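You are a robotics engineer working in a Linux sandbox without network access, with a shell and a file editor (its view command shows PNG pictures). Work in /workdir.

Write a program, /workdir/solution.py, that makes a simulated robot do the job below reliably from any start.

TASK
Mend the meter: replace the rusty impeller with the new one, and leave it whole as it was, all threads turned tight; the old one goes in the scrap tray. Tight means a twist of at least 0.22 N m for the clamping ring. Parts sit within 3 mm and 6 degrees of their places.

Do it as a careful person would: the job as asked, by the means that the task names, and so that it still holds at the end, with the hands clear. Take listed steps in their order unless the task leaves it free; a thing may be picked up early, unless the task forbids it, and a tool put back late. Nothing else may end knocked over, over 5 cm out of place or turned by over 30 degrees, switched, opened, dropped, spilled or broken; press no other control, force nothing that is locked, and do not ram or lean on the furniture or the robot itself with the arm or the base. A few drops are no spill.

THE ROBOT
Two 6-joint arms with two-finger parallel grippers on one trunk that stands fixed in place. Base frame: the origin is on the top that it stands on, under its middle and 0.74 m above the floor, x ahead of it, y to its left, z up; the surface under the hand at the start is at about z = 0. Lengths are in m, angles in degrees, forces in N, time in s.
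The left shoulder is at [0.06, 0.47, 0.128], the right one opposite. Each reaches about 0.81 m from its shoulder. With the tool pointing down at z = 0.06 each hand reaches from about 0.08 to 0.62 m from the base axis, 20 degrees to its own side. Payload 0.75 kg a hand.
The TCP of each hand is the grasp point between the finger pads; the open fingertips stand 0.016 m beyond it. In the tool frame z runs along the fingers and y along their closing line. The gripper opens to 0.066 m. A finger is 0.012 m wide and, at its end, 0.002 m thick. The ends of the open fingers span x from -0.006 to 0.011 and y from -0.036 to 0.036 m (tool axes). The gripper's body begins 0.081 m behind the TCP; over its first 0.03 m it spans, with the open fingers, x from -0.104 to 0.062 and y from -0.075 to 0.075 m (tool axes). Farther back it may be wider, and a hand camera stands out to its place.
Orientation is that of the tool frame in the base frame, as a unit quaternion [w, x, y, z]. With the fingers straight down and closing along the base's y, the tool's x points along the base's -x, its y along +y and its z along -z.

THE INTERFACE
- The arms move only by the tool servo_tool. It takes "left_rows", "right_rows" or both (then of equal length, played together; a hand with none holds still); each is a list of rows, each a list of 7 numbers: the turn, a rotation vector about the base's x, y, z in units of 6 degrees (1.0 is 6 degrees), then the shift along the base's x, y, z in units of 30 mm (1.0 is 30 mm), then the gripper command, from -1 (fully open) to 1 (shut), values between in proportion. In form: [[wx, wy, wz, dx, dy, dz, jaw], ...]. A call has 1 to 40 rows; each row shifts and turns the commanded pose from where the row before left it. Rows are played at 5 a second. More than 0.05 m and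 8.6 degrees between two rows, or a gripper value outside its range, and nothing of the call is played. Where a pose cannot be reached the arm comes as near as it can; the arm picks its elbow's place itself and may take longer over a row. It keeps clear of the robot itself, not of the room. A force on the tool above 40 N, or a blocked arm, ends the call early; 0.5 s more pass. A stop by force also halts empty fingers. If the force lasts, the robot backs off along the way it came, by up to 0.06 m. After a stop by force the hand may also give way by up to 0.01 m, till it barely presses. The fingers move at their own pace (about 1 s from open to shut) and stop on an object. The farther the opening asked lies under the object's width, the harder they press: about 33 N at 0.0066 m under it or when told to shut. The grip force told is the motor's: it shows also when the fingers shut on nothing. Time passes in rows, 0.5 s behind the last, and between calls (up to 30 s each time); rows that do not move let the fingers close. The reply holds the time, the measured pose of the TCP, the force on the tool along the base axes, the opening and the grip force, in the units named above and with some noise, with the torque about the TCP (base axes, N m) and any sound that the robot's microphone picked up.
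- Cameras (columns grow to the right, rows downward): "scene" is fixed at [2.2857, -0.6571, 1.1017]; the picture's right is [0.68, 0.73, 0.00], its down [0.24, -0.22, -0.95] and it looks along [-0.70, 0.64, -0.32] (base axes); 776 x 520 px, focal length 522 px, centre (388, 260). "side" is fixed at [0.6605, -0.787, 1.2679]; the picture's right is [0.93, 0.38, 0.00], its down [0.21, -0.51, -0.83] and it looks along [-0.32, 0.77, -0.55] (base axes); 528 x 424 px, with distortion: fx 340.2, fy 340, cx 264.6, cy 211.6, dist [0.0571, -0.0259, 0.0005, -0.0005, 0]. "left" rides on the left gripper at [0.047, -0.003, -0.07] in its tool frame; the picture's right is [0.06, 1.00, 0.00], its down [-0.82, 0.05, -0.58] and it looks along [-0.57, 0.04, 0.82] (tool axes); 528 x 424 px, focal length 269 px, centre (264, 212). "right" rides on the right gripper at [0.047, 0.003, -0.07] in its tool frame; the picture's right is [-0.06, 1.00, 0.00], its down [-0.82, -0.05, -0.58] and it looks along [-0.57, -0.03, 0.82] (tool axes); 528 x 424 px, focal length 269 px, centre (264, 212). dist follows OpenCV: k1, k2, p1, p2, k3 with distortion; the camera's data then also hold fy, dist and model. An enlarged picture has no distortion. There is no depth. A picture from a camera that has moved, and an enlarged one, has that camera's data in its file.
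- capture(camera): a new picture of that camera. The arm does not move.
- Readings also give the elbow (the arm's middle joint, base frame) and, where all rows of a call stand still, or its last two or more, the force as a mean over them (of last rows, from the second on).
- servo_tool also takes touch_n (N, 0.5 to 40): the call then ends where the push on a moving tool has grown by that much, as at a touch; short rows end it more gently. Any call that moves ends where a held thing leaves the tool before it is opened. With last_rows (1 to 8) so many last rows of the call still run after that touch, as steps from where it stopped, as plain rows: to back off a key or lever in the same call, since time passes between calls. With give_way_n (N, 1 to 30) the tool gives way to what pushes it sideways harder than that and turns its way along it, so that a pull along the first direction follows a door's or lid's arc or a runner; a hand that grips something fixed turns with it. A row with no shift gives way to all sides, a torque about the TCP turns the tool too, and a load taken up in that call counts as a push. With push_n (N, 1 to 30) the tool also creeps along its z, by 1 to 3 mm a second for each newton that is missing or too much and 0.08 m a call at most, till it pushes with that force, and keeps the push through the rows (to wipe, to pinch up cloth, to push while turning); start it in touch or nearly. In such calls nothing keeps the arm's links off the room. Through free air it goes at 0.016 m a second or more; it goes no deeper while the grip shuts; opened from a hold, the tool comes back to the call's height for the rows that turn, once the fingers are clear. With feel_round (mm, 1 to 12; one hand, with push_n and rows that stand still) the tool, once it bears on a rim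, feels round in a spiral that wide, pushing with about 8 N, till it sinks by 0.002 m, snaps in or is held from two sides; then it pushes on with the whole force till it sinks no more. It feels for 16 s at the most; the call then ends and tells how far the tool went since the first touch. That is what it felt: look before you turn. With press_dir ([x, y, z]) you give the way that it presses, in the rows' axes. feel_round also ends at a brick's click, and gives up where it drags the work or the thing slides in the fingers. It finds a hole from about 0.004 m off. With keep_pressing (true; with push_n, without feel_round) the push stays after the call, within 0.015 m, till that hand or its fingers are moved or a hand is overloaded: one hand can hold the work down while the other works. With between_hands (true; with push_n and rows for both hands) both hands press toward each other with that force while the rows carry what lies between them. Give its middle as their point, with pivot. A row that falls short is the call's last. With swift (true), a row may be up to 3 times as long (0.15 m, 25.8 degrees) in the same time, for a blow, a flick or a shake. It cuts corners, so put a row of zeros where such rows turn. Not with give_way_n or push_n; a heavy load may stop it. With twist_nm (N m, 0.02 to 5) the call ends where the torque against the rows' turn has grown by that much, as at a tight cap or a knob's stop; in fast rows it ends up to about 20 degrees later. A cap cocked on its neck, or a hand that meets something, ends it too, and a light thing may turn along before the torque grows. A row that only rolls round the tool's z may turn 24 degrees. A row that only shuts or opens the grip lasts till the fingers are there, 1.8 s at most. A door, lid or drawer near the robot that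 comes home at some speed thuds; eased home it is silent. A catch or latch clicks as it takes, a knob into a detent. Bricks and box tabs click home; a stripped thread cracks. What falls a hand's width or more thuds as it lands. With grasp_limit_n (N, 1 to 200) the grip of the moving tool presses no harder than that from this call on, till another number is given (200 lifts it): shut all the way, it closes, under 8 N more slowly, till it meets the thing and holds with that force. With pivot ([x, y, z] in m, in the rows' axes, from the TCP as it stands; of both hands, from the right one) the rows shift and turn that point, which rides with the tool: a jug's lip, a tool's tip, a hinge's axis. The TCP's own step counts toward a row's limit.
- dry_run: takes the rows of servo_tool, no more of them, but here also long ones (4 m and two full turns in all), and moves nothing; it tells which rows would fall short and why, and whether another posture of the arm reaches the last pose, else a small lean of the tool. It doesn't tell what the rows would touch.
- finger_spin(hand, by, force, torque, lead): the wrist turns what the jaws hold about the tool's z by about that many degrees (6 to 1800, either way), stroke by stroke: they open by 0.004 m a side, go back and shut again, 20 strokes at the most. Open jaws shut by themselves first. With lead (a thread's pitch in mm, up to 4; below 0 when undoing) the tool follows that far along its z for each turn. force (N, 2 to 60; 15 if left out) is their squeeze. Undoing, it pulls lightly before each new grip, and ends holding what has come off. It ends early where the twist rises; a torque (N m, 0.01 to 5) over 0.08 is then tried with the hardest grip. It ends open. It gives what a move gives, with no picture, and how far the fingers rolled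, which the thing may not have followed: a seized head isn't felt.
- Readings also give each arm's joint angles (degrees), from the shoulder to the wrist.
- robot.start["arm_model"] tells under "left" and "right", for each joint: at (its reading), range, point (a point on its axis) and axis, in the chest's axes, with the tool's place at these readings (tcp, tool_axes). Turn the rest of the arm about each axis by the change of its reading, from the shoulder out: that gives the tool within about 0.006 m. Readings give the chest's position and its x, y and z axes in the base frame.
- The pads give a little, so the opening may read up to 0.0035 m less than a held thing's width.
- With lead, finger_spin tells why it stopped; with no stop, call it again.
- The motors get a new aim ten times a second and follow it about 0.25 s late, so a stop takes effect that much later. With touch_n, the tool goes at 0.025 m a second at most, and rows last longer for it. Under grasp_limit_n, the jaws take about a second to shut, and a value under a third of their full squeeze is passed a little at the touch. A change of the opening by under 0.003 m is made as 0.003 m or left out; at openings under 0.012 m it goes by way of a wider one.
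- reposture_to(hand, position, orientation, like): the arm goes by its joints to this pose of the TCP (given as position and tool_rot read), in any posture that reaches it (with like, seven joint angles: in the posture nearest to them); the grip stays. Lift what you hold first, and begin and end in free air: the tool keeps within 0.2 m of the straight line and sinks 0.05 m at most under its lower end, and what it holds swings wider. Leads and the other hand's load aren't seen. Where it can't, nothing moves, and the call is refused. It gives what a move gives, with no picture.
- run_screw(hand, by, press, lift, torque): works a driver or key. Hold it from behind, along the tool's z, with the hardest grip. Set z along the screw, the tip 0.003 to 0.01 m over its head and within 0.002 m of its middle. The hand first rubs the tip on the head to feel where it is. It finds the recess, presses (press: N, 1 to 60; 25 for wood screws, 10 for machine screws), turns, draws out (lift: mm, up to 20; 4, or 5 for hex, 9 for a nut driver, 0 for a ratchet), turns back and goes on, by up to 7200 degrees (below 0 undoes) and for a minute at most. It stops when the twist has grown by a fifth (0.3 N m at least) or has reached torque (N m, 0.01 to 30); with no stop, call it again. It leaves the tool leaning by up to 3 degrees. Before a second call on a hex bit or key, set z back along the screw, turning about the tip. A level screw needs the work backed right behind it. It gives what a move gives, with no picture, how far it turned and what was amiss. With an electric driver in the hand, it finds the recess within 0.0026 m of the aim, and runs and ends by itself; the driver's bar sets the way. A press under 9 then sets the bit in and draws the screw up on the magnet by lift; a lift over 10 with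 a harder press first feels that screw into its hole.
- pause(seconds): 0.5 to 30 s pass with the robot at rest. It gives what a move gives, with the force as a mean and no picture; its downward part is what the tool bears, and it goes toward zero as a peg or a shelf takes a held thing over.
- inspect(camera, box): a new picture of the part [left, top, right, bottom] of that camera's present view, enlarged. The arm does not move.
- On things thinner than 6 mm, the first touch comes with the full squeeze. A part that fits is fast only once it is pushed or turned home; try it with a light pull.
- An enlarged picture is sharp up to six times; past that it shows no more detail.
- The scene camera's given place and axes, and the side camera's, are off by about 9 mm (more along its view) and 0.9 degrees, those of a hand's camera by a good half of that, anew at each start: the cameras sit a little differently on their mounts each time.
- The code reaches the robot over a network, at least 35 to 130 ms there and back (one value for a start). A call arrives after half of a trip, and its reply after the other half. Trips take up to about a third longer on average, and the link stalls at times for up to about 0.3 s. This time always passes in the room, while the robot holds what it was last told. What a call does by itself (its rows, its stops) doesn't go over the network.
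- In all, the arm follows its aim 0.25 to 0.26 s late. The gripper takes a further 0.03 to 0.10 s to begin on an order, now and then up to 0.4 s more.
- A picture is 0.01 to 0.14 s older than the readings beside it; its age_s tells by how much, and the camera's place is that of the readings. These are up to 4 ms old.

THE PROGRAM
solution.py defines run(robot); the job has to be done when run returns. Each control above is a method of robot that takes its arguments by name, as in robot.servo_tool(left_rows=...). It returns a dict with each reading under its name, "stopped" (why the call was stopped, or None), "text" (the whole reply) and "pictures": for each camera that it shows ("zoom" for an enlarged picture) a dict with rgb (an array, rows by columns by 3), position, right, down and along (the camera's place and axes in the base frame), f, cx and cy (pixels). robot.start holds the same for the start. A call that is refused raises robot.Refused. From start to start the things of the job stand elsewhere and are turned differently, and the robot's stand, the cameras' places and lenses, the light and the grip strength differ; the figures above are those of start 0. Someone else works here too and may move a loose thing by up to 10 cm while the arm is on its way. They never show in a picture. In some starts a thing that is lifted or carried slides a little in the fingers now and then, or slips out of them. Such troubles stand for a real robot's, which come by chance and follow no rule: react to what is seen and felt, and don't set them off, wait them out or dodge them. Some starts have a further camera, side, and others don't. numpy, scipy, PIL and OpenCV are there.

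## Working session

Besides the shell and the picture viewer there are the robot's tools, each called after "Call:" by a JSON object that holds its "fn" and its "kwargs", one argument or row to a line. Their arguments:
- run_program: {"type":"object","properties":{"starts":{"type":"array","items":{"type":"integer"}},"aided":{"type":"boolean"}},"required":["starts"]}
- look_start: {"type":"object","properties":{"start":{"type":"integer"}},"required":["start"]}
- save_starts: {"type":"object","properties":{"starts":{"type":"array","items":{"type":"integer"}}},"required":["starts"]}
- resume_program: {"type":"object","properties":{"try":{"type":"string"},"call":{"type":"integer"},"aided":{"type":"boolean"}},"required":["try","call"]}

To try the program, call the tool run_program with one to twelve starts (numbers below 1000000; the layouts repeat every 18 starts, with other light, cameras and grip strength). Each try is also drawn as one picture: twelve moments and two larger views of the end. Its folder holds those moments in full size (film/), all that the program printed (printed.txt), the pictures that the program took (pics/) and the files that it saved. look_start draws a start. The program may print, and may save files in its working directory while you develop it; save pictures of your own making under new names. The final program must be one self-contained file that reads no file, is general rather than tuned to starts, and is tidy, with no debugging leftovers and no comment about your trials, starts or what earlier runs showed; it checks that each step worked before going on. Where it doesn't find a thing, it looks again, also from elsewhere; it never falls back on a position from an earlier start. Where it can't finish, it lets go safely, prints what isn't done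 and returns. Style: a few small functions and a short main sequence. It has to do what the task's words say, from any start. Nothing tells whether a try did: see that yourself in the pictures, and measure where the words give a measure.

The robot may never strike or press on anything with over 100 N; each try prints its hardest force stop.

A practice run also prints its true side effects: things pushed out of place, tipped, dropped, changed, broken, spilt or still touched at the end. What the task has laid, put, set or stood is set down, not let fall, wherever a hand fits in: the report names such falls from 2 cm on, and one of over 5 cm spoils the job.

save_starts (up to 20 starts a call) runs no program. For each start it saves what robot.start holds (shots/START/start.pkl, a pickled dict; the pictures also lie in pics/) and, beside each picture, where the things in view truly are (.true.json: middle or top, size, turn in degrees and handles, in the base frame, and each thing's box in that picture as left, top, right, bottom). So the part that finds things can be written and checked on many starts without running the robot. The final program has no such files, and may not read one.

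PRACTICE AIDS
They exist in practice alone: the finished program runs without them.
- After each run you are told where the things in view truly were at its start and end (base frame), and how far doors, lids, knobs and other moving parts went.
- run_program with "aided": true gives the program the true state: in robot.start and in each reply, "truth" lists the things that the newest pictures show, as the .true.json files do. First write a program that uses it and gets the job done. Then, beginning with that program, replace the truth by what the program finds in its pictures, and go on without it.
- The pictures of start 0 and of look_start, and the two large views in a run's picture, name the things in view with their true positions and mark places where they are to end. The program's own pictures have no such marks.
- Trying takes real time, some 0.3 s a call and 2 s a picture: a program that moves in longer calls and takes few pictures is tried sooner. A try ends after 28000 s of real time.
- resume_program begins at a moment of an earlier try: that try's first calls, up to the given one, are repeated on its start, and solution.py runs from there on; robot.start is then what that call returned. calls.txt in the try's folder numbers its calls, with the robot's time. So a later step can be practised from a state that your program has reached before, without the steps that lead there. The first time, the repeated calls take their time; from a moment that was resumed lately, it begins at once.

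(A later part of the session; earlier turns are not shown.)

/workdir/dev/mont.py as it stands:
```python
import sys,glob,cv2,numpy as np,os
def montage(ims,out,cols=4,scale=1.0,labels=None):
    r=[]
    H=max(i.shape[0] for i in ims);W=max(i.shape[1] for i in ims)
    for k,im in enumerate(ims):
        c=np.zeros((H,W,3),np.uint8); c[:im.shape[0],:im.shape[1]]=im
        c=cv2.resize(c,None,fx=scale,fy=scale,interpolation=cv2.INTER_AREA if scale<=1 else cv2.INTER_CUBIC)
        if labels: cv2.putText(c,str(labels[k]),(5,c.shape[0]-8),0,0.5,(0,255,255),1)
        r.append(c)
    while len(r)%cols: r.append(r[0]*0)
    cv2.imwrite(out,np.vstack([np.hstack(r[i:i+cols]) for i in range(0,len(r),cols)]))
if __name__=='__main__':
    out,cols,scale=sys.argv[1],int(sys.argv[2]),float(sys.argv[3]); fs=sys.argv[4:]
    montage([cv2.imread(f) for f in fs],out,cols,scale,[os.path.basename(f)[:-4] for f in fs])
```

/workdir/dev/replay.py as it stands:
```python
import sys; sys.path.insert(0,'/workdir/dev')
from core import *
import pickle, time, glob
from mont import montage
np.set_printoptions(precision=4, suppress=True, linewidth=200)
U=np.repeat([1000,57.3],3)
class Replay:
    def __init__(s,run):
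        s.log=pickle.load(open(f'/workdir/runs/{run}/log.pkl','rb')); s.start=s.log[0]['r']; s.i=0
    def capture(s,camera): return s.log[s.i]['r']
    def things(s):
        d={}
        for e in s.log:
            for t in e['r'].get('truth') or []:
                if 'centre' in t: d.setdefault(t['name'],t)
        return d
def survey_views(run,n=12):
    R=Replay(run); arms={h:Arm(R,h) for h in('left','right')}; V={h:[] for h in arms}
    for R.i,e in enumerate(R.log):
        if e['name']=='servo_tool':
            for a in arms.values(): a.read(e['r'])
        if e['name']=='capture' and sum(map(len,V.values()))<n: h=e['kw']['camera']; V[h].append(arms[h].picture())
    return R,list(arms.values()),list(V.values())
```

```bash
cd /workdir; cut -c1-230 runs/018_start0/log.txt | head -70; ls runs/018_start0/pics | head -30
```

```text
open t 497.9 p [ 0.2444 -0.0009  0.076 ] yaw 108.5 miss  F [1.8 3.6 0.5] M [0.04 0.05 0.04] w 0.066 0.1  
to t 499.2 p [0.244  0.0015 0.108 ] yaw 108.6 miss [ 0.4 -2.4  2.   0.2  0.1 -0. ] F [-0.3 -0.6 -5.2] M [ 0.09 -0.1  -0.12] w 0.066 0.0  
to t 503.0 p [0.2446 0.0015 0.1622] yaw 0.6 miss [  0.4  -1.5 -12.2   1.4  -0.1  -0.6] F [ -6.2 -15.2  -5.7] M [ 0.13 -0.09  0.05] w 0.066 0.1  
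  look  4 7 [ 0.14  0.08 -0.16  0.05 -0.    0.05] sd [0.07 0.11 0.05 0.02 0.01 0.01]
      sealing plate [0.245, 0.0, 0.07] [0.043, 0.043, 0.028] 89.0 1 [0.055, 0.085]
      meter register [0.22, -0.201, 0.013] [0.048, 0.048, 0.026] 90.0 0 [0.0, 0.026]
      clamping ring [0.245, 0.0, 0.066] [0.058, 0.058, 0.016] 77.0 0 [0.058, 0.074]
      meter hood [0.342, -0.16, 0.027] [0.065, 0.065, 0.054] 90.0 0 [0.0, 0.054]
      rusty impeller [0.251, -0.289, 0.025] [0.035, 0.036, 0.05] 91.0 0 [0.0, 0.05]
to t 506.2 p [ 0.2124 -0.2093  0.1468] yaw -0.9 miss [ 7.6  8.3  3.2 -0.4  0.4  0.9] F [3.7 8.4 2.3] M [-0.13  0.03 -0.07] w 0.066 0.1  
to t 507.5 p [ 0.2176 -0.206   0.0838] yaw -0.7 miss [ 2.4  5.  -0.8 -0.   0.2  0.7] F [0.2 2.3 3.8] M [-0.07  0.11 -0.17] w 0.066 0.1  
  look  7 6 [-0.36  0.65 -0.15 -0.13 -0.06  0.06] sd [0.04 0.09 0.04 0.03 0.01 0.01]
to t 509.2 p [ 0.2198 -0.2021  0.0453] yaw -0.3 miss [ 0.2  1.1 -0.3  0.3  0.1  0.3] F [-0.6  2.2  4.4] M [-0.08  0.11 -0.1 ] w 0.066 0.1  
to t 510.2 p [ 0.2203 -0.2015  0.0336] yaw -0.2 miss [-0.3  0.5  0.4  0.2  0.3  0.2] F [1.4 1.4 3.9] M [-0.07  0.1  -0.07] w 0.066 0.1  
to t 511.1 p [ 0.2205 -0.201   0.0279] yaw 0.3 miss [-0.5  0.   0.1  0.4  0.1 -0.3] F [1.7 2.3 2.9] M [-0.08  0.1  -0.03] w 0.066 0.2  
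to t 512.1 p [ 0.2198 -0.2008  0.0234] yaw 0.1 miss [ 0.2 -0.2 -0.4 -0.   0.1 -0.1] F [0.2 1.9 5. ] M [-0.13 -0.01 -0.08] w 0.066 0.0  
shut t 513.5 p [ 0.2196 -0.2016  0.0223] yaw 0.2 miss  F [1.3 2.4 5.6] M [-0.2   0.13 -0.02] w 0.0469 33.3  
  look  13 5 [ 0.47  0.38  1.03 -0.12  0.27 -0.05] sd [0.1  0.22 0.09 0.09 0.04 0.04]
      sealing plate [0.245, 0.0, 0.07] [0.043, 0.043, 0.028] 89.0 1 [0.055, 0.085]
      meter register [0.22, -0.203, 0.013] [0.048, 0.048, 0.026] 90.0 0 [0.0, 0.026]
      clamping ring [0.245, 0.0, 0.066] [0.058, 0.058, 0.016] 77.0 0 [0.058, 0.074]
      meter hood [0.342, -0.16, 0.027] [0.065, 0.065, 0.054] 90.0 0 [0.0, 0.054]
      rusty impeller [0.251, -0.289, 0.025] [0.035, 0.036, 0.05] 91.0 0 [0.0, 0.05]
to t 515.8 p [ 0.2241 -0.1942  0.1454] yaw 0.5 miss [-4.1 -6.8 -0.4 -0.8  0.3 -0.5] F [ 0.5 -1.2 -6.8] M [ 0.05 -0.08 -0.07] w 0.0469 33.4  
to t 518.5 p [0.2498 0.0008 0.1399] yaw 1.0 miss [-4.8 -0.8  5.1  0.5 -0.9 -1. ] F [ -5.8 -15.3  -4.8] M [ 0.08 -0.07  0.13] w 0.0469 33.2  
to t 519.2 p [ 0.244  -0.0005  0.1304] yaw -0.1 miss [ 1.   0.5  4.6  1.2 -0.4  0.1] F [ 7.3 16.5  2. ] M [-0.11  0.09  0.14] w 0.0469 32.9  
  look  17 7 [ 0.29 -0.35 -0.23  0.09  0.01 -0.03] sd [0.05 0.11 0.03 0.02 0.01 0.01]
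      sealing plate [0.245, 0.0, 0.07] [0.043, 0.043, 0.028] 89.0 1 [0.055, 0.085]
      meter register [0.245, -0.001, 0.121] [0.048, 0.048, 0.026] 90.0 1 [0.107, 0.135]
      clamping ring [0.245, 0.0, 0.066] [0.058, 0.058, 0.016] 77.0 0 [0.058, 0.074]
      meter hood [0.342, -0.16, 0.027] [0.065, 0.065, 0.054] 90.0 0 [0.0, 0.054]
      rusty impeller [0.251, -0.289, 0.025] [0.035, 0.036, 0.05] 91.0 0 [0.0, 0.05]
to t 520.3 p [ 0.2443 -0.002   0.1191] yaw -0.2 miss [ 0.7  2.  -0.1 -0.1  0.   0.2] F [ 6.1 15.7  0.5] M [-0.05  0.09  0.07] w 0.0469 32.9  
to t 521.3 p [0.2444 0.0002 0.1085] yaw -0.2 miss [ 0.6 -0.2 -0.5 -0.2 -0.1  0.2] F [1.  2.4 3.2] M [-0.11 -0.02 -0.01] w 0.0469 33.7  
to t 522.2 p [0.2444 0.0001 0.1024] yaw -0.2 miss [ 0.6 -0.1 -0.4 -0.2 -0.1  0.2] F [-0.3  2.5  2.5] M [-0.16  0.03 -0.07] w 0.0469 32.5  
to t 523.2 p [0.2447 0.0004 0.0963] yaw -0.2 miss [ 0.3 -0.4  0.7 -0.2 -0.1  0.2] F [1.3 3.6 5.6] M [-0.15 -0.08 -0.06] w 0.0469 33.1  
to t 524.2 p [0.2447 0.0004 0.0962] yaw -0.1 miss [ 0.3 -0.4 -4.2 -0.2 -0.1  0.1] F [ 3.2  8.3 12. ] M [-0.4   0.19 -0.22] w 0.0469 33.0  
  look  23 6 [-0.37  0.1  -0.12 -0.1  -0.09  0.01] sd [0.07 0.12 0.07 0.02 0.02 0.02]
      sealing plate [0.245, 0.0, 0.07] [0.043, 0.043, 0.028] 89.0 1 [0.055, 0.085]
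      meter register [0.245, 0.0, 0.087] [0.048, 0.048, 0.026] 90.0 0 [0.074, 0.1]
      clamping ring [0.245, 0.0, 0.066] [0.058, 0.058, 0.016] 77.0 0 [0.058, 0.074]
      meter hood [0.342, -0.16, 0.027] [0.065, 0.065, 0.054] 90.0 0 [0.0, 0.054]
      rusty impeller [0.251, -0.289, 0.025] [0.035, 0.036, 0.05] 91.0 0 [0.0, 0.05]
open t 526.1 p [0.2445 0.0004 0.0962] yaw -0.0 miss  F [-0.1  0.1 -0.4] M [0.06 0.05 0.  ] w 0.0659 0.0  
to t 527.4 p [ 0.2453 -0.0003  0.1201] yaw 0.1 miss [-0.3  0.3  9.9  0.5  0.1 -0.1] F [-1.  -0.6 -5.4] M [ 0.1  -0.13 -0.15] w 0.0659 0.0  
to t 528.4 p [0.2458 0.0026 0.1604] yaw 0.7 miss [-0.8 -2.6 -0.4 -0.1  0.  -0.7] F [-0.1 -1.4 -5. ] M [ 0.07 -0.09 -0.12] w 0.0659 0.1  
  look  27 7 [ 0.19  0.09 -0.24  0.08  0.04 -0.01] sd [0.07 0.11 0.05 0.02 0.01 0.01]
      sealing plate [0.245, 0.0, 0.07] [0.043, 0.043, 0.028] 89.0 1 [0.055, 0.085]
      meter register [0.245, 0.0, 0.087] [0.048, 0.048, 0.026] 90.0 0 [0.074, 0.1]
      clamping ring [0.245, 0.0, 0.066] [0.058, 0.058, 0.016] 77.0 0 [0.058, 0.074]
      meter hood [0.342, -0.16, 0.027] [0.065, 0.065, 0.054] 90.0 0 [0.0, 0.054]
      rusty impeller [0.251, -0.289, 0.025] [0.035, 0.036, 0.05] 91.0 0 [0.0, 0.05]
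to t 531.3 p [ 0.3351 -0.1659  0.1506] yaw -0.9 miss [ 6.9  5.9 -0.6 -0.4  0.1  0.9] F [7.6 8.8 1.1] M [-0.05  0.14 -0.13] w 0.0659 0.1  
to t 532.4 p [ 0.3409 -0.1626  0.1068] yaw -0.1 miss [ 1.1  2.6  3.2  0.5 -0.2  0.1] F [-0.3  2.   3.8] M [-0.1   0.05 -0.09] w 0.0659 0.1  
  look  30 5 [-0.68  1.37  0.04 -0.21  0.02 -0.06] sd [0.11 0.13 0.08 0.03 0.03 0.01]
to t 534.0 p [ 0.3415 -0.1604  0.0727] yaw 0.0 miss [ 0.5  0.4 -0.7  0.3  0.2 -0. ] F [1.4 2.5 4.3] M [-0.04  0.09 -0.13] w 0.0659 0.1  
to t 535.1 p [ 0.3412 -0.1601  0.0602] yaw 0.0 miss [ 0.8  0.1  0.8  0.4  0.1 -0. ] F [1.7 1.6 3.2] M [-0.03  0.09 -0.07] w 0.0659 0.1  
to t 536.0 p [ 0.3414 -0.1594  0.0553] yaw 0.1 miss [ 0.6 -0.6 -0.3 -0.3  0.2 -0.1] F [0.4 2.5 3.6] M [-0.15  0.03 -0.09] w 0.0659 0.1  
to t 537.0 p [ 0.3413 -0.1593  0.0505] yaw 0.1 miss [ 0.7 -0.7 -0.5 -0.3  0.2 -0.1] F [0.3 1.8 3. ] M [-0.14  0.06 -0.02] w 0.0659 0.1  
shut t 538.3 p [ 0.3413 -0.1593  0.0497] yaw 0.1 miss  F [1.4 1.5 4.7] M [ 0.04  0.05 -0.05] w 0.0548 32.7  
  look  36 5 [-0.14  0.01  0.27  0.02 -0.04 -0.01] sd [0.07 0.13 0.08 0.04 0.03 0.02]
      sealing plate [0.245, 0.0, 0.07] [0.043, 0.043, 0.028] 89.0 1 [0.055, 0.085]
      meter register [0.245, 0.0, 0.087] [0.048, 0.048, 0.026] 90.0 0 [0.074, 0.1]
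      clamping ring [0.245, 0.0, 0.066] [0.058, 0.058, 0.016] 77.0 0 [0.058, 0.074]
      meter hood [0.342, -0.161, 0.027] [0.065, 0.065, 0.054] 90.0 0 [0.0, 0.054]
      rusty impeller [0.251, -0.289, 0.025] [0.035, 0.036, 0.05] 91.0 0 [0.0, 0.05]
to t 540.7 p [ 0.3451 -0.154   0.1856] yaw 0.5 miss [-3.1 -6.  -0.6 -0.9  0.1 -0.5] F [-1.1 -0.7 -5.6] M [ 0.02 -0.11 -0.12] w 0.0548 32.8  
to t 543.4 p [0.2494 0.0012 0.1875] yaw 1.3 miss [-4.4 -1.2 -2.5  0.7 -0.4 -1.3] F [ -5.9 -16.   -6.1] M [0.15 0.04 0.1 ] w 0.0548 33.1  
to t 544.4 p [ 0.2458 -0.0028  0.1732] yaw -0.4 miss [-0.8  2.8  1.8  0.3 -0.2  0.4] F [ 7.8 16.8  3.1] M [-0.11  0.04  0.14] w 0.0548 32.7  
  look  40 8 [ 0.14 -0.16 -0.22  0.06  0.01 -0.04] sd [0.06 0.12 0.04 0.02 0.01 0.01]
465_right.json
465_right.png
468_right.json
468_right.png
475_right.json
475_right.png
479_right.json
479_right.png
485_right.json
485_right.png
489_right.json
489_right.png
492_right.json
492_right.png
499_right.json
499_right.png
503_right.json
503_right.png
508_right.json
508_right.png
514_right.json
514_right.png
517_right.json
517_right.png
519_right.json
519_right.png
521_right.json
521_right.png
```

```bash
cd /workdir/dev; python3 - <<'E'
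from replay import *
R=Replay('020_start1'); print(R.start['arm_model']['right']['range'],R.start['arm_model']['left']['range'])
for run in sorted(glob.glob('/workdir/runs/0[12][90]_start*')):
    if '010' in run: continue
    T=Replay(run.split('/')[-1]).things()
    print(run[-11:],{k[:12]:(v['centre'][:2],v['yaw']) for k,v in T.items() if k not in('meter register','clamping ring','sealing plate','rusty impeller')})
print(T)
E
grep -c . /workdir/runs/020_start1/calls.txt; head -5 /workdir/runs/020_start1/calls.txt | cut -c1-200; grep -v "^$" /workdir/runs/020_start5/log.txt | tail -42 | cut -c1-110 | awk 'NR<=14'
```

```text
[[-175.0, 175.0], [-104.0, 70.0], [0.0, 0.0], [2.0, 178.0], [-175.0, 175.0], [-105.0, 126.0], [-175.0, 175.0]] [[-175.0, 175.0], [-104.0, 70.0], [0.0, 0.0], [2.0, 178.0], [-175.0, 175.0], [-105.0, 126.0], [-175.0, 175.0]]
/019_start0 {'new impeller': ([0.141, -0.167], 99.0), 'meter hood': ([0.245, 0.0], 90.0), 'scrap tray': ([0.02, 0.14], 90.0)}
019_start10 {'new impeller': ([0.366, 0.035], -153.0), 'meter hood': ([0.245, 0.05], 90.0), 'scrap tray': ([0.02, 0.19], 90.0)}
019_start11 {'new impeller': ([0.117, 0.008], 20.0), 'meter hood': ([0.173, -0.103], 45.0), 'scrap tray': ([0.113, 0.156], 45.0)}
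019_start13 {'new impeller': ([0.31, 0.193], -112.0), 'meter hood': ([0.18, 0.244], -135.0), 'scrap tray': ([0.24, -0.014], -135.0), 'water meter ': ([0.485, -0.021], -134.0)}
019_start14 {'new impeller': ([0.136, -0.109], -7.0), 'meter hood': ([0.11, -0.244], -45.0), 'scrap tray': ([0.368, -0.184], -45.0), 'water meter ': ([0.412, 0.032], -41.0)}
019_start16 {'new impeller': ([0.039, -0.191], 97.0), 'meter hood': ([0.245, 0.0], 90.0), 'scrap tray': ([0.02, 0.14], 90.0)}
019_start17 {'new impeller': ([0.255, 0.152], 21.0), 'meter hood': ([0.11, 0.244], -135.0), 'water meter ': ([0.462, -0.005], -136.0), 'scrap tray': ([0.17, -0.014], -135.0)}
/019_start2 {'new impeller': ([0.15, -0.16], 50.0), 'meter hood': ([0.244, 0.032], 135.0), 'scrap tray': ([0.151, -0.028], 135.0), 'water meter ': ([-0.114, -0.154], 141.0)}
/019_start5 {'new impeller': ([0.067, -0.067], 90.0), 'meter hood': ([0.173, -0.103], 45.0), 'scrap tray': ([0.113, 0.156], 45.0)}
/019_start6 {'new impeller': ([0.124, -0.029], 13.0), 'meter hood': ([0.245, 0.05], 90.0), 'scrap tray': ([0.02, 0.19], 90.0)}
/019_start8 {'new impeller': ([0.146, -0.039], -76.0), 'meter hood': ([0.18, -0.244], -45.0), 'scrap tray': ([0.438, -0.184], -45.0), 'water meter ': ([0.481, 0.036], -49.0)}
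/019_start9 {'new impeller': ([0.025, -0.224], -89.0), 'meter hood': ([0.245, 0.0], 90.0), 'scrap tray': ([0.02, 0.14], 90.0)}
/020_start1 {'new impeller': ([0.129, -0.061], -60.0), 'meter hood': ([0.245, 0.0], 90.0), 'scrap tray': ([0.02, 0.14], 90.0), 'water meter ': ([-0.163, -0.094], 88.0)}
020_start10 {'new impeller': ([0.366, 0.035], -153.0), 'meter hood': ([0.245, 0.05], 90.0), 'scrap tray': ([0.02, 0.19], 90.0)}
020_start12 {'new impeller': ([0.126, -0.04], 89.0), 'meter hood': ([0.18, -0.244], -45.0), 'scrap tray': ([0.438, -0.184], -45.0), 'water meter ': ([0.513, -0.009], -46.0)}
020_start13 {'new impeller': ([0.31, 0.193], -112.0), 'meter hood': ([0.18, 0.244], -135.0), 'scrap tray': ([0.24, -0.014], -135.0), 'water meter ': ([0.485, -0.021], -134.0)}
020_start15 {'new impeller': ([0.095, 0.03], -147.0), 'meter hood': ([0.245, 0.0], 90.0), 'scrap tray': ([0.02, 0.14], 90.0)}
020_start17 {'new impeller': ([0.255, 0.152], 21.0), 'meter hood': ([0.11, 0.244], -135.0), 'water meter ': ([0.462, -0.005], -136.0), 'scrap tray': ([0.17, -0.014], -135.0)}
/020_start2 {'new impeller': ([0.15, -0.16], 50.0), 'meter hood': ([0.244, 0.032], 135.0), 'scrap tray': ([0.151, -0.028], 135.0), 'water meter ': ([-0.114, -0.154], 141.0)}
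/020_start5 {'new impeller': ([0.067, -0.067], 90.0), 'meter hood': ([0.173, -0.103], 45.0), 'scrap tray': ([0.113, 0.156], 45.0)}
/020_start7 {'new impeller': ([0.141, -0.071], 142.0), 'meter hood': ([0.245, 0.0], 90.0), 'scrap tray': ([0.02, 0.14], 90.0)}
{'new impeller': {'name': 'new impeller', 'centre': [0.141, -0.071, 0.025], 'size': [0.035, 0.036, 0.05], 'yaw': 142.0, 'tilt': 0, 'foot_top_z': [0.0, 0.05]}, 'meter register': {'name': 'meter register', 'centre': [0.245, 0.0, 0.087], 'size': [0.048, 0.048, 0.026], 'yaw': 90.0, 'tilt': 0, 'foot_top_z': [0.074, 0.1]}, 'meter hood': {'name': 'meter hood', 'centre': [0.245, 0.0, 0.077], 'size': [0.065, 0.065, 0.054], 'yaw': 90.0, 'tilt': 0, 'foot_top_z': [0.05, 0.104]}, 'scrap tray': {'name': 'scrap tray', 'centre': [0.02, 0.14, 0.015], 'size': [0.13, 0.11, 0.03], 'yaw': 90.0, 'tilt': 0, 'foot_top_z': [0.0, 0.03]}}
69
1 1.8 s servo_tool
2 5.1 s servo_tool
3 6.3 s servo_tool
4 9.7 s servo_tool
5 9.7 s capture
(0.067, -0.067) 0.05 -46 every row is in reach
(0.067, -0.067) 0.05 -1 every row is in reach
(0.067, -0.067) 0.05 44 every row is in reach
(0.067, -0.067) 0.05 89 every row is in reach
(0.067, -0.067) 0.05 134 right hand would fall short: row 1 (row 1: the arm would meet the robot's body; short
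(0.067, -0.067) 0.05 179 every row is in reach
(0.067, -0.067) 0.05 -136 every row is in reach
(0.067, -0.067) 0.13 -46 every row is in reach
(0.067, -0.067) 0.13 -1 every row is in reach
(0.067, -0.067) 0.13 44 every row is in reach
(0.067, -0.067) 0.13 89 every row is in reach
(0.067, -0.067) 0.13 134 every row is in reach
(0.067, -0.067) 0.13 179 every row is in reach
(0.067, -0.067) 0.13 -136 every row is in reach
```

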